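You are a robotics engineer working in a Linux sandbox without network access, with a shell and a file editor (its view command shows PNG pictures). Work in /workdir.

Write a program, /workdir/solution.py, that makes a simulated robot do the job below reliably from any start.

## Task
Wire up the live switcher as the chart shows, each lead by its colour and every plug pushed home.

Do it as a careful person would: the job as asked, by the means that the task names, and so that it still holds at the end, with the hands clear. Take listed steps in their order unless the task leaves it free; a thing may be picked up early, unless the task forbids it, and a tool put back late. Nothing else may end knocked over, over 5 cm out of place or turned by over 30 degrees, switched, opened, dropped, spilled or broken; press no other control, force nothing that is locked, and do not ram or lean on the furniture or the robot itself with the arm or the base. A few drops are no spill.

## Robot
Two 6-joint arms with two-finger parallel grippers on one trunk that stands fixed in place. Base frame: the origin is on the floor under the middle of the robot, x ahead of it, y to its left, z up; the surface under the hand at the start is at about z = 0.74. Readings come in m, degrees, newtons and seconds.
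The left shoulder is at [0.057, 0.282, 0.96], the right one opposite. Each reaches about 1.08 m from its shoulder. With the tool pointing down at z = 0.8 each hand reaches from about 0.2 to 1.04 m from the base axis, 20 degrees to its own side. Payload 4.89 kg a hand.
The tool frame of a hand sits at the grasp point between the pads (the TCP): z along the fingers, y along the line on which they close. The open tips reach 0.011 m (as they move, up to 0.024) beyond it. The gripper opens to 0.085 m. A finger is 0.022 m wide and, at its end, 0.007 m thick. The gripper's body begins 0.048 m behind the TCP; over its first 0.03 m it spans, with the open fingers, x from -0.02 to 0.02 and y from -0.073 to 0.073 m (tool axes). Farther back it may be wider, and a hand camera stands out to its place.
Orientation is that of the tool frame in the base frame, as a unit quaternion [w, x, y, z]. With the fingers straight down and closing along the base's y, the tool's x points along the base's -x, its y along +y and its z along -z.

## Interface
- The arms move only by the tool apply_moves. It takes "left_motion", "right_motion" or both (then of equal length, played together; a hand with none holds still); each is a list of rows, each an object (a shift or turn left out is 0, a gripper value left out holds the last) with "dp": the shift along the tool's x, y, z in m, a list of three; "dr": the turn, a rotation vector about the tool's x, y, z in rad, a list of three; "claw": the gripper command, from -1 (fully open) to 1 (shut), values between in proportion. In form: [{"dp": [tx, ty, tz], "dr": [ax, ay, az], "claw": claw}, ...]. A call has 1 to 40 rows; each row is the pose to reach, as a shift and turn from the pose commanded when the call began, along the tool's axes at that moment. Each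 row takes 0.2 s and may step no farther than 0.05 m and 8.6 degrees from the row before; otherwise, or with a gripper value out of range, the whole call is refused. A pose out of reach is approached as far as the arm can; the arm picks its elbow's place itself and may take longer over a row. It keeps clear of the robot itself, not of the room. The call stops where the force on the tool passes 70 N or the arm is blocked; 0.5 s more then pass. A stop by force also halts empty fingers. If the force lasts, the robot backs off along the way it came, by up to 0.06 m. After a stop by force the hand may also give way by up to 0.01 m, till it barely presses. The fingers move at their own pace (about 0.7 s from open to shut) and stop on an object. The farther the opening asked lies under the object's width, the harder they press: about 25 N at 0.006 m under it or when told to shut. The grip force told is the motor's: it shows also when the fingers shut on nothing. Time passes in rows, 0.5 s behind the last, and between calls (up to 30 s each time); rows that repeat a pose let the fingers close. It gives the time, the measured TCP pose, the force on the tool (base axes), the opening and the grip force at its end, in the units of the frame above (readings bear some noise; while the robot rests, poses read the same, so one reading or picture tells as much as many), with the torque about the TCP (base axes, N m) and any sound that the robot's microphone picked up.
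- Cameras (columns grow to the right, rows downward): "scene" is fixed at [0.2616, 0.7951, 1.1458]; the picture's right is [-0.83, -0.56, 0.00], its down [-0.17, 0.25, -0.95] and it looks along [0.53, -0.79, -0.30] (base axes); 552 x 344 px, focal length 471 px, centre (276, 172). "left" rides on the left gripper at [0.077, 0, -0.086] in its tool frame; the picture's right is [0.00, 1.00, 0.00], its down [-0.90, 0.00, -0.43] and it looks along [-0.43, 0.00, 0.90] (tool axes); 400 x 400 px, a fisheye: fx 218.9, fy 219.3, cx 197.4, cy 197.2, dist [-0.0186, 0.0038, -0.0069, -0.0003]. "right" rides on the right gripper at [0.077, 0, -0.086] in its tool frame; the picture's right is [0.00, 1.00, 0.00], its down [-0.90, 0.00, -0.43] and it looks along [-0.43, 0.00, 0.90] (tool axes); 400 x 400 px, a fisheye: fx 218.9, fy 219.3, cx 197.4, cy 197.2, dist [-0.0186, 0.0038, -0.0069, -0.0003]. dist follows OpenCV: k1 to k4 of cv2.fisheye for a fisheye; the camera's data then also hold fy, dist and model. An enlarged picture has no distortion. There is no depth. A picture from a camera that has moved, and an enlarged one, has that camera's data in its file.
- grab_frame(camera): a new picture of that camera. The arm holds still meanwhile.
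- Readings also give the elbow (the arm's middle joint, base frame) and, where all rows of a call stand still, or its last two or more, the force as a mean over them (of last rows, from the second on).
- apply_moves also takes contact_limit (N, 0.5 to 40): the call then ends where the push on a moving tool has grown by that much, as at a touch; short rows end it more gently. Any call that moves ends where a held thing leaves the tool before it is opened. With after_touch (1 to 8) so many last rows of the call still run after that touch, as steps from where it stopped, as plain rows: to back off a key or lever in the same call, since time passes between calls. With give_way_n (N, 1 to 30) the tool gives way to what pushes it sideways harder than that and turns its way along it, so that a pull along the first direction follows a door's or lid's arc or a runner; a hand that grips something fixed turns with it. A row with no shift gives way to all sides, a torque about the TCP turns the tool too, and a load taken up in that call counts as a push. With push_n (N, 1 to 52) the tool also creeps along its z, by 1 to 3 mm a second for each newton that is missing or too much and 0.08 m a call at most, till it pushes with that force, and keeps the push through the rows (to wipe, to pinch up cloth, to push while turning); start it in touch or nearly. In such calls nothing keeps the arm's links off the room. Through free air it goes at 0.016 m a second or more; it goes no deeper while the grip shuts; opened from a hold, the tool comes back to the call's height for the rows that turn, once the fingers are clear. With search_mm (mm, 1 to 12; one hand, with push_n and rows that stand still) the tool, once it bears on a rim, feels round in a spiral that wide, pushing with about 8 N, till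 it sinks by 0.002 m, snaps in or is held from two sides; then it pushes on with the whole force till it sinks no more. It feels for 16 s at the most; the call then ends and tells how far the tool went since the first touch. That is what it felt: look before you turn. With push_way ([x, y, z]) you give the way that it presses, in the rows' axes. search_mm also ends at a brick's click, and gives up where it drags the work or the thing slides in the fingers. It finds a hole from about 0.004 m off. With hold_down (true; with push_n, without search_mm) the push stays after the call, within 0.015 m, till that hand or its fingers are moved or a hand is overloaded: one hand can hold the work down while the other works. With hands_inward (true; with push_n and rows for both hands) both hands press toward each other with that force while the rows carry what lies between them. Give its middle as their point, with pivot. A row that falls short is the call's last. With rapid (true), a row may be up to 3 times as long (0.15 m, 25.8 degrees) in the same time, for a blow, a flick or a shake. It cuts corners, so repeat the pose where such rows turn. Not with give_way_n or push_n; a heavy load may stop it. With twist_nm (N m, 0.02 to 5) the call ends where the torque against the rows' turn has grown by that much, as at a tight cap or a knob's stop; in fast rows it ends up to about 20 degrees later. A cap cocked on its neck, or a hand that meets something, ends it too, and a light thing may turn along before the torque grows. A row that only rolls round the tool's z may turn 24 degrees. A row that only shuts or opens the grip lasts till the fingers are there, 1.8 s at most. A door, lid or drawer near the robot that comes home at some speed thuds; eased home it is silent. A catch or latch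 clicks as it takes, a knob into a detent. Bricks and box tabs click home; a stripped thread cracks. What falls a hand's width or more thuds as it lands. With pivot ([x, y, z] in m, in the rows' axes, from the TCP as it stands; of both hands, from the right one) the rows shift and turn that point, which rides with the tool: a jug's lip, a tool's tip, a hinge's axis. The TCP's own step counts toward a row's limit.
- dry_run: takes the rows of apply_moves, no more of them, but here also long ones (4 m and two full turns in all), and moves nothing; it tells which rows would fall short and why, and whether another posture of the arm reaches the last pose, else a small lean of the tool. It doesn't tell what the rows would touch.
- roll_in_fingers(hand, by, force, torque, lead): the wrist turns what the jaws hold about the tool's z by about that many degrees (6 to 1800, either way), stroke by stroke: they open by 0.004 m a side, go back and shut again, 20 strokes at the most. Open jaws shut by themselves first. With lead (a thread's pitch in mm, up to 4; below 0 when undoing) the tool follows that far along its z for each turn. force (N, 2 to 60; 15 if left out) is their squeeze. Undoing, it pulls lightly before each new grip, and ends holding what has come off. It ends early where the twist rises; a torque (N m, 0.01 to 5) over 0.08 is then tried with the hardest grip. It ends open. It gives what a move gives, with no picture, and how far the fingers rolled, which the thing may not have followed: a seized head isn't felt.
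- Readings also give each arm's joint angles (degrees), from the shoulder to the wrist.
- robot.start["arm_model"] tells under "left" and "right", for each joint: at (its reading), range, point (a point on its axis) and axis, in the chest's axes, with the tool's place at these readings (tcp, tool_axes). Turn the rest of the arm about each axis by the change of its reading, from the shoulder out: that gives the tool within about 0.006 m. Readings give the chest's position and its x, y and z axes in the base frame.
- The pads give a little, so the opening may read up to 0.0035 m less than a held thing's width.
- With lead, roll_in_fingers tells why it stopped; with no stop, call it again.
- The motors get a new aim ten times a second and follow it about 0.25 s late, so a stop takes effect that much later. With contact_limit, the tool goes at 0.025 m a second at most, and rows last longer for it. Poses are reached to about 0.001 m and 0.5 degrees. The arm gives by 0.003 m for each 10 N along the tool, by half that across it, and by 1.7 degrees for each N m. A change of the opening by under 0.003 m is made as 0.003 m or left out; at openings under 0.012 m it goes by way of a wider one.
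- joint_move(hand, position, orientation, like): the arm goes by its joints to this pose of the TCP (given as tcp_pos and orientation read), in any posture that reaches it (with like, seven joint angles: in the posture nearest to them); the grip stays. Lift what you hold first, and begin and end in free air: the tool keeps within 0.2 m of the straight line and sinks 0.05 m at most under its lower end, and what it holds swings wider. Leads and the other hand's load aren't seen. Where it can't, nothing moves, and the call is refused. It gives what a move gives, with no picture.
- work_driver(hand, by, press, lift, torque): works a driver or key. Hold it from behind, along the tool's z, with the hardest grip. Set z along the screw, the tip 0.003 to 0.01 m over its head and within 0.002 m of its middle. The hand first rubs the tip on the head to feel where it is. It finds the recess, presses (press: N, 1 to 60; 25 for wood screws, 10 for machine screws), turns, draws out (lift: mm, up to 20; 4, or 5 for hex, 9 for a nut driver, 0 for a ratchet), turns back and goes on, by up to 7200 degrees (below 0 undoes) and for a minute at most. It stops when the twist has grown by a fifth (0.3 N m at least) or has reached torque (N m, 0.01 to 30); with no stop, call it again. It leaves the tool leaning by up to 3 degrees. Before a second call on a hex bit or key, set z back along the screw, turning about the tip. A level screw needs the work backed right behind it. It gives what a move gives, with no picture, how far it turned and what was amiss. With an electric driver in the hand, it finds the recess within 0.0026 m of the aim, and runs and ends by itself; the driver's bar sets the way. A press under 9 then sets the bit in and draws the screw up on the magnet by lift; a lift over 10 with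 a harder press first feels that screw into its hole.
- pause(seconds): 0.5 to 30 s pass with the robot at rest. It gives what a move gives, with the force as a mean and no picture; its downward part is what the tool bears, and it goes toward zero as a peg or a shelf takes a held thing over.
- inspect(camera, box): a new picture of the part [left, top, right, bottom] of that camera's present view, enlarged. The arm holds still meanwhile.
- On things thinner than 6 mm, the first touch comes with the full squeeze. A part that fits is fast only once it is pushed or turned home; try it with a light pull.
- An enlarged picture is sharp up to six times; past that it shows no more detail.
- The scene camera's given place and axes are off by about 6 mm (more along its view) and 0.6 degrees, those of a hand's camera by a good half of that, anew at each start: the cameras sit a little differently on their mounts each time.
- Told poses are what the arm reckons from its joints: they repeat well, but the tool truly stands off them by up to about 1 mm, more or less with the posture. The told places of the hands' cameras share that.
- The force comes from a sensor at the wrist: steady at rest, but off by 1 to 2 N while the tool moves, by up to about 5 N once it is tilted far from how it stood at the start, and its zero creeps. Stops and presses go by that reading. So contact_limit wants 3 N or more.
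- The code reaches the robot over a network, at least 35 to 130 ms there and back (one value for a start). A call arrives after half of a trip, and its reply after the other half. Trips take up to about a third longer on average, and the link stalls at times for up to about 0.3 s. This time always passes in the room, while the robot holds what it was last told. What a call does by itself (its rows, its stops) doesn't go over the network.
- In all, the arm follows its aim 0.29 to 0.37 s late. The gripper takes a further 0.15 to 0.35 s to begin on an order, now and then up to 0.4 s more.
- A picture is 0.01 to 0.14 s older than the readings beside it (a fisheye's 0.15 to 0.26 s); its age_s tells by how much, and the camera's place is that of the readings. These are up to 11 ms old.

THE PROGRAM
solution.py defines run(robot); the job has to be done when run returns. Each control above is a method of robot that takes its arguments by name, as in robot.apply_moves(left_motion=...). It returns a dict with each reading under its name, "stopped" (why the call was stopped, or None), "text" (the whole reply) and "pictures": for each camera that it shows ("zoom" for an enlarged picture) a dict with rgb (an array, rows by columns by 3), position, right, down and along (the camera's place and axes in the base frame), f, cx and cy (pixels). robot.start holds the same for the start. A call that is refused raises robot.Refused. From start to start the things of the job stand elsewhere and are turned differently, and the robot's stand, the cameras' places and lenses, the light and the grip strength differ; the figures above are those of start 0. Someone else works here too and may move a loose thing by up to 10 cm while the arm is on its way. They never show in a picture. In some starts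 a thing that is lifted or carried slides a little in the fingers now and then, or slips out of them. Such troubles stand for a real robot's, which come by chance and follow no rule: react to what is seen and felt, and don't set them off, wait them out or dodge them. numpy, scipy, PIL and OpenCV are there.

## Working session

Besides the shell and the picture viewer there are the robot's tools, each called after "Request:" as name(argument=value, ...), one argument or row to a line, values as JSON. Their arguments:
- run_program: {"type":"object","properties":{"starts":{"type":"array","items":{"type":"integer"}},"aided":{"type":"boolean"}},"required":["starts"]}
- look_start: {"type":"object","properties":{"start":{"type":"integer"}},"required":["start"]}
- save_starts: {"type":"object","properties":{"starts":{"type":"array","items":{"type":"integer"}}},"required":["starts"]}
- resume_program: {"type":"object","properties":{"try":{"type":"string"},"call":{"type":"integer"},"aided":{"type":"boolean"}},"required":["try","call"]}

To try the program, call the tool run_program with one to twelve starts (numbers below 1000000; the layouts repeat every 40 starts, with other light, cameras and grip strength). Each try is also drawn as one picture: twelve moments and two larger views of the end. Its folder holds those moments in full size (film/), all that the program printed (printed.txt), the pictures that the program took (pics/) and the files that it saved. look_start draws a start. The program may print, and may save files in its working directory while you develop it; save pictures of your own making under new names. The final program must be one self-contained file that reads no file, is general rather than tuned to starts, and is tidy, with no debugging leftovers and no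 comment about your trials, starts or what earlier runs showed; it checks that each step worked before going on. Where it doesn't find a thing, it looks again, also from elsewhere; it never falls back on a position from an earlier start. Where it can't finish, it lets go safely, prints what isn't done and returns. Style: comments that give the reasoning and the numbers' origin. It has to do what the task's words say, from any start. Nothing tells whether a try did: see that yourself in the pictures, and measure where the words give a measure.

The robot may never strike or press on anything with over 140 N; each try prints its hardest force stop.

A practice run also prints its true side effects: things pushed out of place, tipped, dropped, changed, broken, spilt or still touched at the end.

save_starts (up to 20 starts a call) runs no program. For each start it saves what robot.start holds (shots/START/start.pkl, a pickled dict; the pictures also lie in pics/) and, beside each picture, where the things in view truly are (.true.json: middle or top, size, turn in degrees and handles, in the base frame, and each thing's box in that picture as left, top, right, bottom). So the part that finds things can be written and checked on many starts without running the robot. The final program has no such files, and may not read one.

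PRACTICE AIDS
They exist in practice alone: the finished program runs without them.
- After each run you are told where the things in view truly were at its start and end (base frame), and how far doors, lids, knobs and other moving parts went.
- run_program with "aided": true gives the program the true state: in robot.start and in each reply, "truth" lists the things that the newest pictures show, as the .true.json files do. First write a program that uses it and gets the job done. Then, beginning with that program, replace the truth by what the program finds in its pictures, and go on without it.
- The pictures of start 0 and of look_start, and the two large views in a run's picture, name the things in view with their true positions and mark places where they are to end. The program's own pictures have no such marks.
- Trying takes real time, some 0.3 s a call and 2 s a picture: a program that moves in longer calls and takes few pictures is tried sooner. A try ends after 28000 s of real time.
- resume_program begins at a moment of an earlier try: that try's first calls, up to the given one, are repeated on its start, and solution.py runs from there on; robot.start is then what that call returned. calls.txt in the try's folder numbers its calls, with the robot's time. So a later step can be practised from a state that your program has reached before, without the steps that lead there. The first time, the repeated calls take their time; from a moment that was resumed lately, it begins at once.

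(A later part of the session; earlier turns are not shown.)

Request:
run_program(
  starts=[40,41,42,43,44,46,47,49,51,52,53,54],
  aided=true,
)

```text
start 40: the program ran to its end; ended at 531 s after 295 calls; force stops 0; side effects: none; picture: runs/025_start40/film.png
truly, at the start (base frame, m): yellow lead middle [0.72, 0.262, 0.743]; yellow plug middle [0.843, 0.443, 0.746], turned -97.0 degrees; yellow plug middle [0.792, 0.056, 0.746], turned -97.0 degrees; green lead middle [0.66, 0.249, 0.744]; green plug middle [0.749, 0.338, 0.747], turned -101.0 degrees; green plug middle [0.723, 0.132, 0.747], turned -101.0 degrees; blue lead middle [0.65, -0.238, 0.743]; blue plug middle [0.694, -0.024, 0.746], turned -74.0 degrees; blue plug middle [0.799, -0.399, 0.746], turned -75.0 degrees; orange lead middle [0.679, -0.197, 0.743]; orange plug middle [0.772, -0.116, 0.745], turned -108.0 degrees; orange plug middle [0.712, -0.318, 0.745], turned -108.0 degrees; desk microphone middle [0.897, 0.172, 0.872], turned -86.0 degrees; recorder middle [0.909, -0.223, 0.775], turned -92.0 degrees; remote camera middle [0.92, 0.315, 0.817], turned -90.0 degrees; monitor middle [0.919, -0.37, 0.842], turned -90.0 degrees
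truly, at the end (base frame, m): yellow lead middle [0.723, 0.136, 0.757]; yellow plug middle [0.835, 0.315, 0.78], turned -90.0 degrees; yellow plug middle [0.834, -0.042, 0.779], turned -90.0 degrees; green lead middle [0.741, 0.118, 0.768]; green plug middle [0.833, 0.168, 0.78], turned -86.0 degrees; green plug middle [0.845, 0.084, 0.78], turned -90.0 degrees; blue lead middle [0.707, -0.225, 0.758]; blue plug middle [0.834, -0.083, 0.78], turned -90.0 degrees; blue plug middle [0.834, -0.37, 0.78], turned -90.0 degrees; orange lead middle [0.745, -0.166, 0.767]; orange plug middle [0.834, -0.125, 0.78], turned -91.0 degrees; orange plug middle [0.827, -0.219, 0.78], turned -92.0 degrees; desk microphone middle [0.908, 0.173, 0.872], turned -86.0 degrees; recorder middle [0.913, -0.223, 0.775], turned -92.0 degrees; remote camera middle [0.921, 0.315, 0.817], turned -90.0 degrees; monitor middle [0.92, -0.37, 0.842], turned -90.0 degrees
done: every plug is home

start 41: the program ran to its end; ended at 538 s after 298 calls; force stops 0; side effects: none; picture: runs/025_start41/film.png
truly, at the start (base frame, m): yellow lead middle [0.646, 0.283, 0.743]; yellow plug middle [0.733, 0.483, 0.746], turned -87.0 degrees; yellow plug middle [0.756, 0.094, 0.746], turned -87.0 degrees; green lead middle [0.678, 0.297, 0.743]; green plug middle [0.773, 0.386, 0.747], turned -101.0 degrees; green plug middle [0.734, 0.18, 0.747], turned -101.0 degrees; blue lead middle [0.671, -0.179, 0.743]; blue plug middle [0.791, 0.004, 0.746], turned -97.0 degrees; blue plug middle [0.745, -0.384, 0.746], turned -97.0 degrees; orange lead middle [0.723, -0.18, 0.743]; orange plug middle [0.773, -0.067, 0.745], turned -82.0 degrees; orange plug middle [0.804, -0.275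, 0.745], turned -82.0 degrees; remote camera middle [0.92, 0.411, 0.817], turned -90.0 degrees; desk microphone middle [0.902, 0.286, 0.872], turned -92.0 degrees
truly, at the end (base frame, m): yellow lead middle [0.723, 0.235, 0.757]; yellow plug middle [0.835, 0.411, 0.78], turned -90.0 degrees; yellow plug middle [0.834, 0.058, 0.78], turned -90.0 degrees; green lead middle [0.743, 0.233, 0.771]; green plug middle [0.834, 0.287, 0.78], turned -92.0 degrees; green plug middle [0.845, 0.184, 0.78], turned -90.0 degrees; blue lead middle [0.707, -0.125, 0.758]; blue plug middle [0.834, 0.016, 0.78], turned -90.0 degrees; blue plug middle [0.834, -0.27, 0.78], turned -90.0 degrees; orange lead middle [0.748, -0.073, 0.769]; orange plug middle [0.834, -0.025, 0.78], turned -91.0 degrees; orange plug middle [0.834, -0.125, 0.78], turned -90.0 degrees; desk microphone middle [0.91, 0.285, 0.872], turned -91.0 degrees; remote camera middle [0.921, 0.411, 0.817], turned -90.0 degrees; recorder middle [0.92, -0.125, 0.775], turned -90.0 degrees; monitor middle [0.92, -0.27, 0.842], turned -90.0 degrees
done: every plug is home

start 42: the program ran to its end; ended at 548 s after 311 calls; force stops 0; side effects: none; picture: runs/025_start42/film.png
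truly, at the start (base frame, m): yellow lead middle [0.67, 0.136, 0.743]; yellow plug middle [0.804, 0.308, 0.746], turned -101.0 degrees; yellow plug middle [0.729, -0.074, 0.746], turned -101.0 degrees; green lead middle [0.743, 0.149, 0.743]; green plug middle [0.835, 0.241, 0.747], turned -99.0 degrees; green plug middle [0.803, 0.033, 0.747], turned -99.0 degrees; blue lead middle [0.669, -0.328, 0.743]; blue plug middle [0.778, -0.14, 0.746], turned -94.0 degrees; blue plug middle [0.755, -0.529, 0.746], turned -93.0 degrees; orange lead middle [0.703, -0.336, 0.743]; orange plug middle [0.772, -0.233, 0.745], turned -92.0 degrees; orange plug middle [0.766, -0.443, 0.745], turned -92.0 degrees; recorder middle [0.953, -0.317, 0.775], turned -91.0 degrees; monitor middle [0.969, -0.47, 0.842], turned -90.0 degrees
truly, at the end (base frame, m): yellow lead middle [0.773, 0.037, 0.757]; yellow plug middle [0.884, 0.214, 0.78], turned -91.0 degrees; yellow plug middle [0.884, -0.141, 0.78], turned -90.0 degrees; green lead middle [0.783, 0.013, 0.77]; green plug middle [0.864, 0.068, 0.78], turned -88.0 degrees; green plug middle [0.895, -0.016, 0.78], turned -90.0 degrees; blue lead middle [0.757, -0.325, 0.758]; blue plug middle [0.884, -0.183, 0.78], turned -90.0 degrees; blue plug middle [0.884, -0.47, 0.78], turned -90.0 degrees; orange lead middle [0.792, -0.262, 0.769]; orange plug middle [0.884, -0.225, 0.78], turned -91.0 degrees; orange plug middle [0.873, -0.315, 0.78], turned -91.0 degrees; desk microphone middle [0.94, 0.071, 0.872], turned -87.0 degrees; recorder middle [0.959, -0.317, 0.775], turned -91.0 degrees; remote camera middle [0.97, 0.214, 0.817], turned -90.0 degrees; monitor middle [0.97, -0.47, 0.842], turned -90.0 degrees
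done: every plug is home

start 43: the program ran to its end; ended at 587 s after 335 calls; force stops 0; side effects: none; picture: runs/025_start43/film.png
truly, at the start (base frame, m): yellow lead middle [0.73, 0.214, 0.743]; yellow plug middle [0.862, 0.387, 0.746], turned -101.0 degrees; yellow plug middle [0.787, 0.006, 0.746], turned -99.0 degrees; green lead middle [0.713, 0.135, 0.748]; green plug middle [0.748, 0.267, 0.748], turned -65.0 degrees; green plug middle [0.817, 0.07, 0.747], turned -62.0 degrees; blue lead middle [0.65, -0.298, 0.743]; blue plug middle [0.759, -0.109, 0.746], turned -93.0 degrees; blue plug middle [0.736, -0.498, 0.746], turned -93.0 degrees; orange lead middle [0.701, -0.347, 0.743]; orange plug middle [0.735, -0.228, 0.745], turned -74.0 degrees; orange plug middle [0.794, -0.429, 0.745], turned -74.0 degrees
truly, at the end (base frame, m): yellow lead middle [0.723, 0.087, 0.757]; yellow plug middle [0.835, 0.265, 0.78], turned -90.0 degrees; yellow plug middle [0.834, -0.091, 0.78], turned -90.0 degrees; green lead middle [0.747, 0.076, 0.77]; green plug middle [0.845, 0.121, 0.78], turned -90.0 degrees; green plug middle [0.845, 0.035, 0.78], turned -90.0 degrees; blue lead middle [0.707, -0.275, 0.757]; blue plug middle [0.834, -0.133, 0.78], turned -90.0 degrees; blue plug middle [0.834, -0.421, 0.78], turned -90.0 degrees; orange lead middle [0.748, -0.223, 0.767]; orange plug middle [0.834, -0.175, 0.78], turned -91.0 degrees; orange plug middle [0.834, -0.276, 0.78], turned -90.0 degrees; desk microphone middle [0.921, 0.12, 0.872], turned -90.0 degrees; remote camera middle [0.921, 0.265, 0.817], turned -90.0 degrees; recorder middle [0.92, -0.275, 0.775], turned -90.0 degrees; monitor middle [0.92, -0.42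, 0.842], turned -90.0 degrees
done: every plug is home

start 44: the program ran to its end; ended at 526 s after 286 calls; force stops 0; side effects: none; picture: runs/025_start44/film.png
truly, at the start (base frame, m): yellow lead middle [0.684, 0.317, 0.743]; yellow plug middle [0.814, 0.493, 0.746], turned -99.0 degrees; yellow plug middle [0.755, 0.108, 0.746], turned -100.0 degrees; green lead middle [0.683, 0.282, 0.743]; green plug middle [0.772, 0.378, 0.747], turned -97.0 degrees; green plug middle [0.746, 0.169, 0.747], turned -96.0 degrees; blue lead middle [0.632, -0.149, 0.743]; blue plug middle [0.75, 0.034, 0.746], turned -96.0 degrees; blue plug middle [0.708, -0.354, 0.746], turned -96.0 degrees; orange lead middle [0.713, -0.111, 0.743]; orange plug middle [0.803, -0.026, 0.745], turned -104.0 degrees; orange plug middle [0.751, -0.229, 0.745], turned -104.0 degrees; desk microphone middle [0.913, 0.234, 0.872], turned -91.0 degrees
truly, at the end (base frame, m): yellow lead middle [0.723, 0.186, 0.757]; yellow plug middle [0.834, 0.365, 0.78], turned -90.0 degrees; yellow plug middle [0.834, 0.008, 0.78], turned -90.0 degrees; green lead middle [0.747, 0.183, 0.771]; green plug middle [0.845, 0.233, 0.78], turned -91.0 degrees; green plug middle [0.845, 0.134, 0.78], turned -90.0 degrees; blue lead middle [0.707, -0.176, 0.757]; blue plug middle [0.834, -0.034, 0.78], turned -90.0 degrees; blue plug middle [0.833, -0.321, 0.78], turned -89.0 degrees; orange lead middle [0.748, -0.123, 0.768]; orange plug middle [0.834, -0.075, 0.78], turned -91.0 degrees; orange plug middle [0.834, -0.176, 0.78], turned -90.0 degrees; desk microphone middle [0.921, 0.233, 0.872], turned -90.0 degrees; remote camera middle [0.92, 0.365, 0.817], turned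 -90.0 degrees; recorder middle [0.92, -0.175, 0.775], turned -90.0 degrees; monitor middle [0.919, -0.32, 0.842], turned -90.0 degrees
done: every plug is home

start 46: the program ran to its end; ended at 544 s after 308 calls; force stops 0; side effects: none; picture: runs/025_start46/film.png
truly, at the start (base frame, m): yellow lead middle [0.623, 0.283, 0.743]; yellow plug middle [0.674, 0.496, 0.746], turned -77.0 degrees; yellow plug middle [0.764, 0.116, 0.746], turned -77.0 degrees; green lead middle [0.657, 0.307, 0.743]; green plug middle [0.722, 0.419, 0.747], turned -84.0 degrees; green plug middle [0.743, 0.21, 0.747], turned -84.0 degrees; blue lead middle [0.65, -0.185, 0.743]; blue plug middle [0.69, 0.029, 0.746], turned -74.0 degrees; blue plug middle [0.798, -0.346, 0.746], turned -74.0 degrees; orange lead middle [0.715, -0.039, 0.743]; orange plug middle [0.774, 0.074, 0.745], turned -89.0 degrees; orange plug middle [0.777, -0.136, 0.745], turned -89.0 degrees; desk microphone middle [0.92, 0.28, 0.872], turned -90.0 degrees; remote camera middle [0.92, 0.415, 0.817], turned -90.0 degrees; switcher middle [0.92, 0.08, 0.78], turned -90.0 degrees
truly, at the end (base frame, m): yellow lead middle [0.723, 0.236, 0.757]; yellow plug middle [0.834, 0.414, 0.78], turned -90.0 degrees; yellow plug middle [0.834, 0.058, 0.78], turned -90.0 degrees; green lead middle [0.747, 0.231, 0.77]; green plug middle [0.845, 0.28, 0.78], turned -90.0 degrees; green plug middle [0.845, 0.184, 0.78], turned -90.0 degrees; blue lead middle [0.707, -0.125, 0.757]; blue plug middle [0.834, 0.016, 0.78], turned -90.0 degrees; blue plug middle [0.834, -0.27, 0.78], turned -90.0 degrees; orange lead middle [0.752, -0.089, 0.766]; orange plug middle [0.834, -0.025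, 0.78], turned -92.0 degrees; orange plug middle [0.834, -0.125, 0.78], turned -90.0 degrees; desk microphone middle [0.921, 0.28, 0.872], turned -90.0 degrees; remote camera middle [0.921, 0.414, 0.817], turned -90.0 degrees; recorder middle [0.92, -0.125, 0.775], turned -90.0 degrees; monitor middle [0.92, -0.27, 0.842], turned -90.0 degrees
done: every plug is home

start 47: the program ran to its end; ended at 531 s after 306 calls; force stops 0; side effects: none; picture: runs/025_start47/film.png
truly, at the start (base frame, m): yellow lead middle [0.615, 0.136, 0.743]; yellow plug middle [0.72, 0.328, 0.746], turned -92.0 degrees; yellow plug middle [0.707, -0.062, 0.746], turned -92.0 degrees; green lead middle [0.673, 0.113, 0.743]; green plug middle [0.709, 0.238, 0.747], turned -70.0 degrees; green plug middle [0.781, 0.041, 0.747], turned -70.0 degrees; blue lead middle [0.681, -0.276, 0.744]; blue plug middle [0.789, -0.086, 0.746], turned -92.0 degrees; blue plug middle [0.769, -0.475, 0.746], turned -93.0 degrees; orange lead middle [0.677, -0.325, 0.744]; orange plug middle [0.692, -0.201, 0.746], turned -64.0 degrees; orange plug middle [0.782, -0.395, 0.745], turned -68.0 degrees; desk microphone middle [0.911, 0.138, 0.872], turned -89.0 degrees; recorder middle [0.92, -0.275, 0.775], turned -90.0 degrees; monitor middle [0.92, -0.42, 0.842], turned -90.0 degrees
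truly, at the end (base frame, m): yellow lead middle [0.723, 0.087, 0.757]; yellow plug middle [0.834, 0.264, 0.78], turned -90.0 degrees; yellow plug middle [0.834, -0.091, 0.78], turned -90.0 degrees; green lead middle [0.747, 0.083, 0.77]; green plug middle [0.844, 0.136, 0.78], turned -89.0 degrees; green plug middle [0.845, 0.035, 0.78], turned -90.0 degrees; blue lead middle [0.725, -0.284, 0.756]; blue plug middle [0.834, -0.132, 0.78], turned -91.0 degrees; blue plug middle [0.834, -0.42, 0.78], turned -89.0 degrees; orange lead middle [0.75, -0.231, 0.763]; orange plug middle [0.833, -0.173, 0.78], turned -93.0 degrees; orange plug middle [0.834, -0.275, 0.78], turned -89.0 degrees; desk microphone middle [0.919, 0.137, 0.872], turned -89.0 degrees; remote camera middle [0.92, 0.265, 0.817], turned -90.0 degrees; recorder middle [0.92, -0.275, 0.775], turned -90.0 degrees; monitor middle [0.92, -0.42, 0.842], turned -90.0 degrees
done: every plug is home

start 49: the program ran to its end; ended at 502 s after 292 calls; force stops 0; side effects: none; picture: runs/025_start49/film.png
truly, at the start (base frame, m): yellow lead middle [0.674, 0.206, 0.743]; yellow plug middle [0.768, 0.403, 0.746], turned -89.0 degrees; yellow plug middle [0.777, 0.013, 0.746], turned -89.0 degrees; green lead middle [0.68, 0.195, 0.743]; green plug middle [0.753, 0.303, 0.747], turned -88.0 degrees; green plug middle [0.76, 0.093, 0.747], turned -88.0 degrees; blue lead middle [0.683, -0.217, 0.743]; blue plug middle [0.794, -0.03, 0.746], turned -94.0 degrees; blue plug middle [0.767, -0.419, 0.746], turned -94.0 degrees; orange lead middle [0.697, -0.242, 0.743]; orange plug middle [0.774, -0.144, 0.745], turned -96.0 degrees; orange plug middle [0.752, -0.353,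 0.745], turned -96.0 degrees; monitor middle [0.919, -0.37, 0.842], turned -90.0 degrees; recorder middle [0.919, -0.225, 0.775], turned -90.0 degrees; remote camera middle [0.92, 0.315, 0.817], turned -90.0 degrees; desk microphone middle [0.92, 0.18, 0.872], turned -90.0 degrees
truly, at the end (base frame, m): yellow lead middle [0.723, 0.136, 0.757]; yellow plug middle [0.834, 0.314, 0.78], turned -90.0 degrees; yellow plug middle [0.834, -0.041, 0.78], turned -90.0 degrees; green lead middle [0.747, 0.13, 0.773]; green plug middle [0.845, 0.179, 0.78], turned -90.0 degrees; green plug middle [0.845, 0.084, 0.78], turned -89.0 degrees; blue lead middle [0.707, -0.225, 0.758]; blue plug middle [0.834, -0.083, 0.78], turned -90.0 degrees; blue plug middle [0.834, -0.371, 0.78], turned -90.0 degrees; orange lead middle [0.749, -0.173, 0.767]; orange plug middle [0.834, -0.125, 0.78], turned -91.0 degrees; orange plug middle [0.834, -0.226, 0.78], turned -90.0 degrees; desk microphone middle [0.92, 0.179, 0.872], turned -90.0 degrees; remote camera middle [0.92, 0.315, 0.817], turned -90.0 degrees; recorder middle [0.92, -0.225, 0.775], turned -90.0 degrees; monitor middle [0.92, -0.37, 0.842], turned -90.0 degrees
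done: every plug is home

start 51: the program ran to its end; ended at 541 s after 306 calls; force stops 0; side effects: none; picture: runs/025_start51/film.png
truly, at the start (base frame, m): yellow lead middle [0.691, 0.074, 0.743]; yellow plug middle [0.774, 0.276, 0.746], turned -86.0 degrees; yellow plug middle [0.804, -0.113, 0.746], turned -86.0 degrees; green lead middle [0.719, 0.114, 0.743]; green plug middle [0.785, 0.226, 0.747], turned -84.0 degrees; green plug middle [0.806, 0.017, 0.747], turned -84.0 degrees; blue lead middle [0.688, -0.37, 0.743]; blue plug middle [0.773, -0.17, 0.746], turned -87.0 degrees; blue plug middle [0.797, -0.559, 0.746], turned -87.0 degrees; orange lead middle [0.734, -0.296, 0.743]; orange plug middle [0.836, -0.226, 0.745], turned -114.0 degrees; orange plug middle [0.752, -0.418, 0.745], turned -114.0 degrees
truly, at the end (base frame, m): yellow lead middle [0.773, 0.036, 0.757]; yellow plug middle [0.884, 0.215, 0.78], turned -90.0 degrees; yellow plug middle [0.884, -0.141, 0.78], turned -90.0 degrees; green lead middle [0.797, 0.031, 0.77]; green plug middle [0.895, 0.08, 0.78], turned -90.0 degrees; green plug middle [0.895, -0.015, 0.78], turned -89.0 degrees; blue lead middle [0.758, -0.325, 0.758]; blue plug middle [0.884, -0.183, 0.78], turned -90.0 degrees; blue plug middle [0.884, -0.471, 0.78], turned -90.0 degrees; orange lead middle [0.798, -0.272, 0.768]; orange plug middle [0.884, -0.225, 0.78], turned -91.0 degrees; orange plug middle [0.884, -0.325, 0.78], turned -90.0 degrees; desk microphone middle [0.97, 0.08, 0.872], turned -90.0 degrees; remote camera middle [0.97, 0.215, 0.817], turned -90.0 degrees; recorder middle [0.97, -0.325, 0.775], turned -90.0 degrees; monitor middle [0.97, -0.47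, 0.842], turned -90.0 degrees
done: every plug is home

start 52: the program ran to its end; ended at 526 s after 305 calls; force stops 0; side effects: none; picture: runs/025_start52/film.png
truly, at the start (base frame, m): yellow lead middle [0.631, 0.125, 0.743]; yellow plug middle [0.7, 0.333, 0.746], turned -82.0 degrees; yellow plug middle [0.756, -0.053, 0.746], turned -82.0 degrees; green lead middle [0.692, 0.094, 0.743]; green plug middle [0.752, 0.209, 0.747], turned -81.0 degrees; green plug middle [0.784, 0.002, 0.747], turned -81.0 degrees; blue lead middle [0.691, -0.31, 0.743]; blue plug middle [0.8, -0.121, 0.746], turned -94.0 degrees; blue plug middle [0.776, -0.511, 0.746], turned -94.0 degrees; orange lead middle [0.709, -0.314, 0.743]; orange plug middle [0.762, -0.202, 0.745], turned -83.0 degrees; orange plug middle [0.787, -0.411, 0.745], turned -83.0 degrees; recorder middle [0.894, -0.269, 0.775], turned -88.0 degrees; monitor middle [0.919, -0.42, 0.842], turned -90.0 degrees; switcher middle [0.919, -0.07, 0.78], turned -90.0 degrees
truly, at the end (base frame, m): yellow lead middle [0.723, 0.086, 0.757]; yellow plug middle [0.834, 0.264, 0.78], turned -90.0 degrees; yellow plug middle [0.834, -0.091, 0.78], turned -90.0 degrees; green lead middle [0.747, 0.076, 0.773]; green plug middle [0.844, 0.123, 0.78], turned -89.0 degrees; green plug middle [0.845, 0.034, 0.78], turned -89.0 degrees; blue lead middle [0.707, -0.275, 0.758]; blue plug middle [0.834, -0.133, 0.78], turned -90.0 degrees; blue plug middle [0.834, -0.42, 0.78], turned -90.0 degrees; orange lead middle [0.739, -0.217, 0.769]; orange plug middle [0.834, -0.175, 0.78], turned -91.0 degrees; orange plug middle [0.814, -0.271, 0.78], turned -88.0 degrees; recorder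 middle [0.9, -0.268, 0.775], turned -88.0 degrees; desk microphone middle [0.92, 0.124, 0.872], turned -89.0 degrees; remote camera middle [0.92, 0.265, 0.817], turned -90.0 degrees; monitor middle [0.92, -0.42, 0.842], turned -90.0 degrees
done: every plug is home

start 53: the program ran to its end; ended at 578 s after 329 calls; force stops 0; side effects: none; picture: runs/025_start53/film.png
truly, at the start (base frame, m): yellow lead middle [0.699, 0.219, 0.743]; yellow plug middle [0.796, 0.414, 0.746], turned -91.0 degrees; yellow plug middle [0.798, 0.025, 0.746], turned -91.0 degrees; green lead middle [0.701, 0.136, 0.745]; green plug middle [0.674, 0.256, 0.748], turned -44.0 degrees; green plug middle [0.827, 0.142, 0.747], turned -32.0 degrees; blue lead middle [0.678, -0.228, 0.743]; blue plug middle [0.784, -0.038, 0.746], turned -93.0 degrees; blue plug middle [0.766, -0.428, 0.746], turned -93.0 degrees; orange lead middle [0.702, -0.245, 0.743]; orange plug middle [0.777, -0.147, 0.745], turned -95.0 degrees; orange plug middle [0.758, -0.356, 0.745], turned -95.0 degrees
truly, at the end (base frame, m): yellow lead middle [0.723, 0.137, 0.757]; yellow plug middle [0.835, 0.314, 0.78], turned -90.0 degrees; yellow plug middle [0.834, -0.041, 0.78], turned -90.0 degrees; green lead middle [0.747, 0.131, 0.769]; green plug middle [0.845, 0.179, 0.78], turned -90.0 degrees; green plug middle [0.845, 0.084, 0.78], turned -90.0 degrees; blue lead middle [0.698, -0.22, 0.758]; blue plug middle [0.834, -0.083, 0.78], turned -90.0 degrees; blue plug middle [0.817, -0.37, 0.78], turned -93.0 degrees; orange lead middle [0.748, -0.173, 0.768]; orange plug middle [0.834, -0.125, 0.78], turned -91.0 degrees; orange plug middle [0.834, -0.225, 0.78],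 turned -89.0 degrees; monitor middle [0.903, -0.375, 0.842], turned -94.0 degrees; desk microphone middle [0.92, 0.179, 0.872], turned -90.0 degrees; remote camera middle [0.921, 0.315, 0.817], turned -90.0 degrees; recorder middle [0.92, -0.225, 0.775], turned -90.0 degrees
done: every plug is home

start 54: the program ran to its end; ended at 558 s after 308 calls; force stops 0; side effects: none; picture: runs/025_start54/film.png
truly, at the start (base frame, m): yellow lead middle [0.718, 0.156, 0.743]; yellow plug middle [0.849, 0.33, 0.746], turned -100.0 degrees; yellow plug middle [0.78, -0.054, 0.746], turned -100.0 degrees; green lead middle [0.743, 0.099, 0.743]; green plug middle [0.798, 0.217, 0.747], turned -79.0 degrees; green plug middle [0.837, 0.01, 0.747], turned -79.0 degrees; blue lead middle [0.696, -0.308, 0.743]; blue plug middle [0.779, -0.106, 0.746], turned -86.0 degrees; blue plug middle [0.808, -0.495, 0.746], turned -86.0 degrees; orange lead middle [0.75, -0.287, 0.743]; orange plug middle [0.808, -0.178, 0.745], turned -86.0 degrees; orange plug middle [0.823, -0.388, 0.745], turned -86.0 degrees; monitor middle [0.956, -0.431, 0.842], turned -91.0 degrees; recorder middle [0.967, -0.273, 0.775], turned -89.0 degrees; desk microphone middle [0.926, 0.127, 0.872], turned -86.0 degrees
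truly, at the end (base frame, m): yellow lead middle [0.773, 0.087, 0.757]; yellow plug middle [0.884, 0.265, 0.78], turned -90.0 degrees; yellow plug middle [0.884, -0.091, 0.78], turned -90.0 degrees; green lead middle [0.779, 0.061, 0.77]; green plug middle [0.854, 0.121, 0.78], turned -86.0 degrees; green plug middle [0.895, 0.034, 0.78], turned -90.0 degrees; blue lead middle [0.752, -0.277, 0.758]; blue plug middle [0.884, -0.133, 0.78], turned -90.0 degrees; blue plug middle [0.871, -0.429, 0.78], turned -91.0 degrees; orange lead middle [0.798, -0.222, 0.768]; orange plug middle [0.884, -0.175, 0.78], turned -91.0 degrees; orange plug middle [0.884, -0.274, 0.78], turned -89.0 degrees; desk microphone middle [0.929, 0.126, 0.872], turned -85.0 degrees; monitor middle [0.957, -0.431, 0.842], turned -91.0 degrees; remote camera middle [0.97, 0.265, 0.817], turned -90.0 degrees; recorder middle [0.97, -0.273, 0.775], turned -89.0 degrees
done: every plug is home
```

Request:
run_program(
  starts=[56,57,59,60,66,67,68,69,48,50,55,61],
  aided=true,
)

```text
start 56: the program ran to its end; ended at 662 s after 386 calls; force stops 0; side effects: none; picture: runs/026_start56/film.png
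truly, at the start (base frame, m): yellow lead middle [0.694, 0.244, 0.744]; yellow plug middle [0.814, 0.427, 0.746], turned -97.0 degrees; yellow plug middle [0.766, 0.04, 0.746], turned -96.0 degrees; green lead middle [0.642, 0.218, 0.746]; green plug middle [0.71, 0.323, 0.748], turned -90.0 degrees; green plug middle [0.73, 0.127, 0.747], turned -81.0 degrees; blue lead middle [0.676, -0.221, 0.743]; blue plug middle [0.763, -0.022, 0.746], turned -87.0 degrees; blue plug middle [0.781, -0.412, 0.746], turned -88.0 degrees; orange lead middle [0.665, -0.236, 0.747]; orange plug middle [0.708, -0.132, 0.746], turned -86.0 degrees; orange plug middle [0.756, -0.298, 0.745], turned -58.0 degrees
truly, at the end (base frame, m): yellow lead middle [0.732, 0.147, 0.759]; yellow plug middle [0.834, 0.322, 0.78], turned -91.0 degrees; yellow plug middle [0.834, -0.041, 0.78], turned -90.0 degrees; green lead middle [0.75, 0.129, 0.761]; green plug middle [0.845, 0.18, 0.78], turned -90.0 degrees; green plug middle [0.845, 0.085, 0.78], turned -90.0 degrees; blue lead middle [0.707, -0.225, 0.758]; blue plug middle [0.834, -0.083, 0.78], turned -90.0 degrees; blue plug middle [0.833, -0.37, 0.78], turned -90.0 degrees; orange lead middle [0.736, -0.162, 0.769]; orange plug middle [0.834, -0.124, 0.78], turned -91.0 degrees; orange plug middle [0.809, -0.221, 0.78], turned -91.0 degrees; recorder middle [0.895, -0.223, 0.775], turned -92.0 degrees; desk microphone middle [0.921, 0.18, 0.872], turned -90.0 degrees; remote camera middle [0.92, 0.321, 0.817], turned -91.0 degrees; monitor middle [0.919, -0.37, 0.842], turned -90.0 degrees
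once more, as the fingers met something 0.005 m above the desk
once more, as the fingers met something 0.005 m above the desk
done: every plug is home

start 57: the program ran to its end; ended at 606 s after 350 calls; force stops 0; side effects: none; picture: runs/026_start57/film.png
truly, at the start (base frame, m): yellow lead middle [0.61, 0.188, 0.743]; yellow plug middle [0.729, 0.371, 0.746], turned -96.0 degrees; yellow plug middle [0.687, -0.017, 0.746], turned -96.0 degrees; green lead middle [0.694, 0.136, 0.743]; green plug middle [0.763, 0.246, 0.747], turned -86.0 degrees; green plug middle [0.778, 0.037, 0.747], turned -86.0 degrees; blue lead middle [0.663, -0.294, 0.743]; blue plug middle [0.729, -0.085, 0.746], turned -81.0 degrees; blue plug middle [0.793, -0.47, 0.746], turned -81.0 degrees; orange lead middle [0.69, -0.251, 0.743]; orange plug middle [0.785, -0.173, 0.745], turned -109.0 degrees; orange plug middle [0.719, -0.373, 0.745], turned -110.0 degrees
truly, at the end (base frame, m): yellow lead middle [0.724, 0.138, 0.757]; yellow plug middle [0.833, 0.32, 0.78], turned -89.0 degrees; yellow plug middle [0.834, -0.041, 0.78], turned -90.0 degrees; green lead middle [0.747, 0.123, 0.762]; green plug middle [0.841, 0.174, 0.78], turned -83.0 degrees; green plug middle [0.845, 0.084, 0.78], turned -90.0 degrees; blue lead middle [0.701, -0.224, 0.758]; blue plug middle [0.834, -0.083, 0.78], turned -90.0 degrees; blue plug middle [0.822, -0.373, 0.78], turned -90.0 degrees; orange lead middle [0.748, -0.172, 0.768]; orange plug middle [0.834, -0.125, 0.78], turned -91.0 degrees; orange plug middle [0.834, -0.226, 0.78], turned -90.0 degrees; desk microphone middle [0.916, 0.183, 0.872], turned -83.0 degrees; monitor middle [0.908, -0.374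, 0.842], turned -90.0 degrees; remote camera middle [0.919, 0.321, 0.817], turned -89.0 degrees; recorder middle [0.92, -0.225, 0.775], turned -90.0 degrees
once more, as the right hand was stopped in row 7 (right hand): the held thing left 
done: every plug is home

start 59: the program ran to its end; ended at 614 s after 330 calls; force stops 0; side effects: none; picture: runs/026_start59/film.png
truly, at the start (base frame, m): yellow lead middle [0.588, 0.135, 0.724]; yellow plug middle [0.686, 0.326, 0.748], turned -87.0 degrees; yellow plug middle [0.684, -0.06, 0.748], turned -95.0 degrees; green lead middle [0.716, 0.142, 0.743]; green plug middle [0.788, 0.25, 0.747], turned -88.0 degrees; green plug middle [0.797, 0.04, 0.747], turned -88.0 degrees; blue lead middle [0.69, -0.352, 0.744]; blue plug middle [0.783, -0.156, 0.746], turned -91.0 degrees; blue plug middle [0.784, -0.546, 0.746], turned -90.0 degrees; orange lead middle [0.69, -0.31, 0.744]; orange plug middle [0.742, -0.205, 0.746], turned -89.0 degrees; orange plug middle [0.771, -0.404, 0.745], turned -83.0 degrees; desk microphone middle [0.885, 0.133, 0.872], turned -84.0 degrees
truly, at the end (base frame, m): yellow lead middle [0.723, 0.087, 0.757]; yellow plug middle [0.835, 0.265, 0.78], turned -90.0 degrees; yellow plug middle [0.834, -0.091, 0.78], turned -90.0 degrees; green lead middle [0.746, 0.073, 0.77]; green plug middle [0.841, 0.127, 0.78], turned -84.0 degrees; green plug middle [0.845, 0.035, 0.78], turned -90.0 degrees; blue lead middle [0.714, -0.296, 0.756]; blue plug middle [0.834, -0.133, 0.78], turned -90.0 degrees; blue plug middle [0.833, -0.42, 0.78], turned -90.0 degrees; orange lead middle [0.749, -0.219, 0.763]; orange plug middle [0.833, -0.174, 0.78],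 turned -91.0 degrees; orange plug middle [0.834, -0.269, 0.78], turned -90.0 degrees; desk microphone middle [0.917, 0.135, 0.872], turned -84.0 degrees; remote camera middle [0.921, 0.265, 0.817], turned -90.0 degrees; recorder middle [0.92, -0.269, 0.775], turned -90.0 degrees; monitor middle [0.919, -0.42, 0.842], turned -90.0 degrees
once more, as the yellow plug doesn't sit squarely between the fingers
done: every plug is home

start 60: the program ran to its end; ended at 559 s after 302 calls; force stops 0; side effects: none; picture: runs/026_start60/film.png
truly, at the start (base frame, m): yellow lead middle [0.706, 0.177, 0.743]; yellow plug middle [0.85, 0.342, 0.746], turned -103.0 degrees; yellow plug middle [0.76, -0.037, 0.746], turned -104.0 degrees; green lead middle [0.707, 0.149, 0.743]; green plug middle [0.796, 0.243, 0.747], turned -98.0 degrees; green plug middle [0.767, 0.035, 0.747], turned -97.0 degrees; blue lead middle [0.664, -0.283, 0.743]; blue plug middle [0.747, -0.081, 0.746], turned -86.0 degrees; blue plug middle [0.776, -0.47, 0.746], turned -86.0 degrees; orange lead middle [0.743, -0.26, 0.743]; orange plug middle [0.844, -0.187, 0.745], turned -112.0 degrees; orange plug middle [0.765, -0.382, 0.745], turned -112.0 degrees
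truly, at the end (base frame, m): yellow lead middle [0.771, 0.09, 0.758]; yellow plug middle [0.885, 0.265, 0.78], turned -90.0 degrees; yellow plug middle [0.882, -0.086, 0.78], turned -91.0 degrees; green lead middle [0.795, 0.076, 0.771]; green plug middle [0.892, 0.123, 0.78], turned -86.0 degrees; green plug middle [0.895, 0.039, 0.78], turned -90.0 degrees; blue lead middle [0.757, -0.272, 0.758]; blue plug middle [0.882, -0.128, 0.78], turned -91.0 degrees; blue plug middle [0.884, -0.421, 0.78], turned -90.0 degrees; orange lead middle [0.797, -0.221, 0.768]; orange plug middle [0.881, -0.17, 0.78], turned -92.0 degrees; orange plug middle [0.884, -0.275, 0.78], turned -90.0 degrees; desk microphone middle [0.968, 0.128, 0.872], turned -86.0 degrees; remote camera middle [0.971, 0.265, 0.817], turned -90.0 degrees; recorder middle [0.97, -0.275, 0.775], turned -90.0 degrees; monitor middle [0.97, -0.42, 0.842], turned -90.0 degrees
done: every plug is home

start 66: the program ran to its end; ended at 542 s after 296 calls; force stops 0; side effects: none; picture: runs/026_start66/film.png
truly, at the start (base frame, m): yellow lead middle [0.663, 0.228, 0.743]; yellow plug middle [0.72, 0.439, 0.746], turned -78.0 degrees; yellow plug middle [0.799, 0.057, 0.746], turned -78.0 degrees; green lead middle [0.69, 0.237, 0.743]; green plug middle [0.78, 0.331, 0.747], turned -98.0 degrees; green plug middle [0.752, 0.123, 0.747], turned -98.0 degrees; blue lead middle [0.651, -0.269, 0.743]; blue plug middle [0.742, -0.071, 0.746], turned -88.0 degrees; blue plug middle [0.754, -0.461, 0.746], turned -88.0 degrees; orange lead middle [0.725, -0.246, 0.743]; orange plug middle [0.786, -0.139, 0.745], turned -87.0 degrees; orange plug middle [0.796, -0.348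, 0.745], turned -87.0 degrees; recorder middle [0.882, -0.221, 0.775], turned -87.0 degrees; monitor middle [0.919, -0.37, 0.842], turned -90.0 degrees; switcher middle [0.919, -0.02, 0.78], turned -90.0 degrees
truly, at the end (base frame, m): yellow lead middle [0.721, 0.134, 0.757]; yellow plug middle [0.834, 0.31, 0.78], turned -90.0 degrees; yellow plug middle [0.834, -0.042, 0.78], turned -90.0 degrees; green lead middle [0.747, 0.131, 0.771]; green plug middle [0.845, 0.18, 0.78], turned -90.0 degrees; green plug middle [0.845, 0.085, 0.78], turned -90.0 degrees; blue lead middle [0.707, -0.225, 0.758]; blue plug middle [0.834, -0.083, 0.78], turned -90.0 degrees; blue plug middle [0.834, -0.37, 0.78], turned -90.0 degrees; orange lead middle [0.732, -0.167, 0.769]; orange plug middle [0.834, -0.125, 0.78], turned -91.0 degrees; orange plug middle [0.798, -0.226, 0.78], turned -87.0 degrees; recorder middle [0.883, -0.221, 0.775], turned -87.0 degrees; desk microphone middle [0.921, 0.18, 0.872], turned -90.0 degrees; remote camera middle [0.92, 0.31, 0.817], turned -90.0 degrees; monitor middle [0.92, -0.37, 0.842], turned -90.0 degrees
done: every plug is home

start 67: the program ran to its end; ended at 522 s after 285 calls; force stops 0; side effects: none; picture: runs/026_start67/film.png
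truly, at the start (base frame, m): yellow lead middle [0.606, 0.17, 0.743]; yellow plug middle [0.696, 0.37, 0.746], turned -87.0 degrees; yellow plug middle [0.713, -0.02, 0.746], turned -87.0 degrees; green lead middle [0.707, 0.137, 0.743]; green plug middle [0.78, 0.245, 0.747], turned -88.0 degrees; green plug middle [0.788, 0.035, 0.747], turned -88.0 degrees; blue lead middle [0.633, -0.247, 0.743]; blue plug middle [0.75, -0.063, 0.746], turned -96.0 degrees; blue plug middle [0.711, -0.451, 0.746], turned -96.0 degrees; orange lead middle [0.695, -0.229, 0.743]; orange plug middle [0.793, -0.154, 0.745], turned -110.0 degrees; orange plug middle [0.72, -0.351, 0.745], turned -110.0 degrees; remote camera middle [0.92, 0.315, 0.817], turned -90.0 degrees; desk microphone middle [0.92, 0.18, 0.872], turned -90.0 degrees; monitor middle [0.908, -0.388, 0.842], turned -98.0 degrees; recorder middle [0.919, -0.225, 0.775], turned -90.0 degrees
truly, at the end (base frame, m): yellow lead middle [0.723, 0.137, 0.757]; yellow plug middle [0.835, 0.314, 0.78], turned -90.0 degrees; yellow plug middle [0.834, -0.041, 0.78], turned -90.0 degrees; green lead middle [0.747, 0.131, 0.77]; green plug middle [0.845, 0.18, 0.78], turned -91.0 degrees; green plug middle [0.845, 0.084, 0.78], turned -90.0 degrees; blue lead middle [0.702, -0.219, 0.758]; blue plug middle [0.834, -0.083, 0.78], turned -90.0 degrees; blue plug middle [0.825, -0.375, 0.78], turned -99.0 degrees; orange lead middle [0.748, -0.173, 0.768]; orange plug middle [0.834, -0.125, 0.78], turned -91.0 degrees; orange plug middle [0.834, -0.226, 0.78], turned -90.0 degrees; desk microphone middle [0.921, 0.18, 0.872], turned -90.0 degrees; remote camera middle [0.921, 0.315, 0.817], turned -90.0 degrees; recorder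 middle [0.92, -0.225, 0.775], turned -90.0 degrees; monitor middle [0.91, -0.388, 0.842], turned -99.0 degrees
done: every plug is home

start 68: the program ran to its end; ended at 532 s after 305 calls; force stops 0; side effects: none; picture: runs/026_start68/film.png
truly, at the start (base frame, m): yellow lead middle [0.654, 0.179, 0.743]; yellow plug middle [0.708, 0.39, 0.746], turned -78.0 degrees; yellow plug middle [0.792, 0.009, 0.746], turned -78.0 degrees; green lead middle [0.675, 0.182, 0.743]; green plug middle [0.736, 0.297, 0.747], turned -82.0 degrees; green plug middle [0.766, 0.089, 0.747], turned -82.0 degrees; blue lead middle [0.702, -0.224, 0.744]; blue plug middle [0.799, -0.044, 0.746], turned -102.0 degrees; blue plug middle [0.777, -0.434, 0.746], turned -98.0 degrees; orange lead middle [0.711, -0.209, 0.744]; orange plug middle [0.812, -0.139, 0.745], turned -112.0 degrees; orange plug middle [0.739, -0.325, 0.746], turned -106.0 degrees; remote camera middle [0.92, 0.315, 0.817], turned -90.0 degrees; desk microphone middle [0.911, 0.181, 0.872], turned -87.0 degrees
truly, at the end (base frame, m): yellow lead middle [0.723, 0.137, 0.758]; yellow plug middle [0.835, 0.314, 0.78], turned -90.0 degrees; yellow plug middle [0.834, -0.041, 0.78], turned -90.0 degrees; green lead middle [0.746, 0.128, 0.77]; green plug middle [0.843, 0.179, 0.78], turned -88.0 degrees; green plug middle [0.845, 0.084, 0.78], turned -90.0 degrees; blue lead middle [0.715, -0.247, 0.759]; blue plug middle [0.834, -0.083, 0.78], turned -90.0 degrees; blue plug middle [0.834, -0.37, 0.78], turned -90.0 degrees; orange lead middle [0.749, -0.171, 0.767]; orange plug middle [0.834, -0.125, 0.78], turned -91.0 degrees; orange plug middle [0.834, -0.225, 0.78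], turned -90.0 degrees; desk microphone middle [0.919, 0.182, 0.872], turned -88.0 degrees; remote camera middle [0.921, 0.315, 0.817], turned -90.0 degrees; recorder middle [0.92, -0.225, 0.775], turned -90.0 degrees; monitor middle [0.92, -0.37, 0.842], turned -90.0 degrees
done: every plug is home

start 69: the program ran to its end; ended at 553 s after 289 calls; force stops 0; side effects: none; picture: runs/026_start69/film.png
truly, at the start (base frame, m): yellow lead middle [0.66, 0.188, 0.743]; yellow plug middle [0.785, 0.366, 0.746], turned -98.0 degrees; yellow plug middle [0.729, -0.019, 0.746], turned -98.0 degrees; green lead middle [0.681, 0.121, 0.743]; green plug middle [0.755, 0.228, 0.747], turned -88.0 degrees; green plug middle [0.76, 0.018, 0.747], turned -88.0 degrees; blue lead middle [0.611, -0.259, 0.743]; blue plug middle [0.706, -0.063, 0.746], turned -89.0 degrees; blue plug middle [0.712, -0.453, 0.746], turned -89.0 degrees; orange lead middle [0.667, -0.266, 0.743]; orange plug middle [0.76, -0.184, 0.745], turned -106.0 degrees; orange plug middle [0.701, -0.385, 0.745], turned -106.0 degrees; monitor middle [0.904, -0.428, 0.842], turned -94.0 degrees; recorder middle [0.92, -0.275, 0.775], turned -90.0 degrees
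truly, at the end (base frame, m): yellow lead middle [0.725, 0.091, 0.757]; yellow plug middle [0.832, 0.273, 0.78], turned -90.0 degrees; yellow plug middle [0.834, -0.091, 0.78], turned -90.0 degrees; green lead middle [0.739, 0.069, 0.771]; green plug middle [0.828, 0.119, 0.78], turned -89.0 degrees; green plug middle [0.845, 0.035, 0.78], turned -90.0 degrees; blue lead middle [0.699, -0.271, 0.758]; blue plug middle [0.834, -0.133, 0.78], turned -90.0 degrees; blue plug middle [0.818, -0.423, 0.78], turned -93.0 degrees; orange lead middle [0.749, -0.222, 0.768]; orange plug middle [0.834, -0.175, 0.78], turned -91.0 degrees; orange plug middle [0.834, -0.275, 0.78], turned -90.0 degrees; desk microphone middle [0.903, 0.12, 0.872], turned -89.0 degrees; monitor middle [0.904, -0.428, 0.842], turned -94.0 degrees; remote camera middle [0.918, 0.273, 0.817], turned -90.0 degrees; recorder middle [0.92, -0.275, 0.775], turned -90.0 degrees
done: every plug is home

start 48: the program ran to its end; ended at 752 s after 420 calls; force stops 0; side effects: none; picture: runs/026_start48/film.png
truly, at the start (base frame, m): yellow lead middle [0.763, 0.217, 0.744]; yellow plug middle [0.887, 0.391, 0.746], turned -98.0 degrees; yellow plug middle [0.847, 0.024, 0.746], turned -91.0 degrees; green lead middle [0.749, 0.187, 0.745]; green plug middle [0.863, 0.237, 0.747], turned -123.0 degrees; green plug middle [0.776, 0.066, 0.747], turned -110.0 degrees; blue lead middle [0.68, -0.27, 0.743]; blue plug middle [0.812, -0.096, 0.746], turned -101.0 degrees; blue plug middle [0.741, -0.479, 0.746], turned -100.0 degrees; orange lead middle [0.74, -0.311, 0.743]; orange plug middle [0.799, -0.202, 0.745], turned -86.0 degrees; orange plug middle [0.812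, -0.411, 0.745], turned -86.0 degrees
truly, at the end (base frame, m): yellow lead middle [0.802, 0.102, 0.764]; yellow plug middle [0.884, 0.265, 0.78], turned -91.0 degrees; yellow plug middle [0.884, -0.091, 0.78], turned -90.0 degrees; green lead middle [0.788, 0.062, 0.766]; green plug middle [0.872, 0.117, 0.78], turned -85.0 degrees; green plug middle [0.895, 0.035, 0.78], turned -90.0 degrees; blue lead middle [0.757, -0.274, 0.758]; blue plug middle [0.884, -0.133, 0.78], turned -90.0 degrees; blue plug middle [0.883, -0.42, 0.78], turned -90.0 degrees; orange lead middle [0.797, -0.218, 0.767]; orange plug middle [0.883, -0.174, 0.78], turned -91.0 degrees; orange plug middle [0.883, -0.268, 0.78], turned -90.0 degrees; desk microphone middle [0.947, 0.123, 0.872], turned -85.0 degrees; remote camera middle [0.97, 0.265, 0.817], turned -90.0 degrees; recorder middle [0.969, -0.268, 0.775], turned -90.0 degrees; monitor middle [0.969, -0.42, 0.842], turned -90.0 degrees
once more, as the green plug doesn't sit squarely between the fingers
once more, as the fingers met something 0.005 m above the desk
once more, as the fingers met something 0.005 m above the desk
done: every plug is home

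start 50: the program ran to its end; ended at 666 s after 387 calls; force stops 0; side effects: none; picture: runs/026_start50/film.png
truly, at the start (base frame, m): yellow lead middle [0.684, 0.255, 0.744]; yellow plug middle [0.835, 0.426, 0.746], turned -100.0 degrees; yellow plug middle [0.764, 0.042, 0.746], turned -100.0 degrees; green lead middle [0.658, 0.192, 0.743]; green plug middle [0.716, 0.309, 0.747], turned -80.0 degrees; green plug middle [0.751, 0.102, 0.747], turned -80.0 degrees; blue lead middle [0.659, -0.275, 0.744]; blue plug middle [0.768, -0.083, 0.747], turned -92.0 degrees; blue plug middle [0.748, -0.472, 0.746], turned -92.0 degrees; orange lead middle [0.704, -0.113, 0.743]; orange plug middle [0.801, -0.036, 0.745], turned -109.0 degrees; orange plug middle [0.732, -0.234, 0.745], turned -109.0 degrees; recorder middle [0.885, -0.218, 0.775], turned -91.0 degrees; monitor middle [0.919, -0.37, 0.842], turned -90.0 degrees; desk microphone middle [0.911, 0.181, 0.872], turned -94.0 degrees; remote camera middle [0.92, 0.315, 0.817], turned -90.0 degrees
truly, at the end (base frame, m): yellow lead middle [0.71, 0.134, 0.756]; yellow plug middle [0.835, 0.315, 0.78], turned -90.0 degrees; yellow plug middle [0.833, -0.043, 0.78], turned -89.0 degrees; green lead middle [0.744, 0.13, 0.784]; green plug middle [0.843, 0.183, 0.78], turned -93.0 degrees; green plug middle [0.841, 0.083, 0.78], turned -89.0 degrees; blue lead middle [0.706, -0.226, 0.757]; blue plug middle [0.833, -0.085, 0.78], turned -89.0 degrees; blue plug middle [0.833, -0.37, 0.78], turned -90.0 degrees; orange lead middle [0.734, -0.159, 0.769]; orange plug middle [0.834, -0.126, 0.78], turned -90.0 degrees; orange plug middle [0.803, -0.215, 0.78], turned -91.0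 degrees; recorder middle [0.889, -0.218, 0.775], turned -92.0 degrees; desk microphone middle [0.919, 0.179, 0.872], turned -92.0 degrees; remote camera middle [0.921, 0.315, 0.817], turned -90.0 degrees; monitor middle [0.919, -0.37, 0.842], turned -90.0 degrees
once more, as the fingers met something 0.005 m above the desk
once more, as the fingers met something 0.005 m above the desk
done: every plug is home

start 55: the program ran to its end; ended at 510 s after 300 calls; force stops 0; side effects: none; picture: runs/026_start55/film.png
truly, at the start (base frame, m): yellow lead middle [0.621, 0.191, 0.743]; yellow plug middle [0.757, 0.361, 0.746], turned -102.0 degrees; yellow plug middle [0.677, -0.02, 0.746], turned -102.0 degrees; green lead middle [0.67, 0.18, 0.743]; green plug middle [0.753, 0.28, 0.747], turned -93.0 degrees; green plug middle [0.741, 0.071, 0.747], turned -93.0 degrees; blue lead middle [0.653, -0.214, 0.743]; blue plug middle [0.783, -0.023, 0.746], turned -94.0 degrees; blue plug middle [0.754, -0.412, 0.746], turned -94.0 degrees; orange lead middle [0.67, -0.182, 0.743]; orange plug middle [0.765, -0.103, 0.745], turned -108.0 degrees; orange plug middle [0.7, -0.302, 0.745], turned -108.0 degrees; recorder middle [0.906, -0.216, 0.775], turned -90.0 degrees; remote camera middle [0.92, 0.315, 0.817], turned -90.0 degrees; monitor middle [0.917, -0.375, 0.842], turned -93.0 degrees; desk microphone middle [0.92, 0.18, 0.872], turned -90.0 degrees
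truly, at the end (base frame, m): yellow lead middle [0.723, 0.136, 0.757]; yellow plug middle [0.834, 0.314, 0.78], turned -90.0 degrees; yellow plug middle [0.834, -0.041, 0.78], turned -90.0 degrees; green lead middle [0.747, 0.131, 0.773]; green plug middle [0.845, 0.18, 0.78], turned -90.0 degrees; green plug middle [0.845, 0.084, 0.78], turned -90.0 degrees; blue lead middle [0.696, -0.228, 0.758]; blue plug middle [0.834, -0.083, 0.78], turned -90.0 degrees; blue plug middle [0.831, -0.371, 0.78], turned -93.0 degrees; orange lead middle [0.748, -0.168, 0.768]; orange plug middle [0.834, -0.125, 0.78], turned -91.0 degrees; orange plug middle [0.834, -0.216, 0.78], turned -90.0 degrees; desk microphone middle [0.921, 0.18, 0.872], turned -90.0 degrees; remote camera middle [0.92, 0.315, 0.817], turned -90.0 degrees; monitor middle [0.917, -0.375, 0.842], turned -93.0 degrees; recorder middle [0.92, -0.216, 0.775], turned -90.0 degrees
done: every plug is home

start 61: the program ran to its end; ended at 552 s after 315 calls; force stops 0; side effects: none; picture: runs/026_start61/film.png
truly, at the start (base frame, m): yellow lead middle [0.61, 0.119, 0.743]; yellow plug middle [0.705, 0.316, 0.746], turned -89.0 degrees; yellow plug middle [0.713, -0.074, 0.746], turned -89.0 degrees; green lead middle [0.663, 0.137, 0.743]; green plug middle [0.74, 0.242, 0.747], turned -90.0 degrees; green plug middle [0.738, 0.032, 0.747], turned -90.0 degrees; blue lead middle [0.681, -0.291, 0.744]; blue plug middle [0.78, -0.083, 0.746], turned -92.0 degrees; blue plug middle [0.762, -0.472, 0.746], turned -93.0 degrees; orange lead middle [0.686, -0.252, 0.744]; orange plug middle [0.789, -0.185, 0.745], turned -115.0 degrees; orange plug middle [0.704, -0.374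, 0.746], turned -113.0 degrees; remote camera middle [0.92, 0.265, 0.817], turned -90.0 degrees; desk microphone middle [0.92, 0.13, 0.872], turned -90.0 degrees
truly, at the end (base frame, m): yellow lead middle [0.723, 0.087, 0.757]; yellow plug middle [0.834, 0.265, 0.78], turned -90.0 degrees; yellow plug middle [0.834, -0.091, 0.78], turned -90.0 degrees; green lead middle [0.747, 0.081, 0.77]; green plug middle [0.845, 0.13, 0.78], turned -90.0 degrees; green plug middle [0.845, 0.035, 0.78], turned -90.0 degrees; blue lead middle [0.711, -0.309, 0.758]; blue plug middle [0.834, -0.133, 0.78], turned -90.0 degrees; blue plug middle [0.819, -0.422, 0.78], turned -92.0 degrees; orange lead middle [0.749, -0.221, 0.765]; orange plug middle [0.834, -0.175, 0.78], turned -91.0 degrees; orange plug middle [0.834, -0.275, 0.78], turned -89.0 degrees; monitor middle [0.905, -0.425, 0.842], turned -92.0 degrees; desk microphone middle [0.92, 0.13, 0.872], turned -90.0 degrees; remote camera middle [0.92, 0.265, 0.817], turned -90.0 degrees; recorder middle [0.92, -0.275, 0.775], turned -90.0 degrees
done: every plug is home
```

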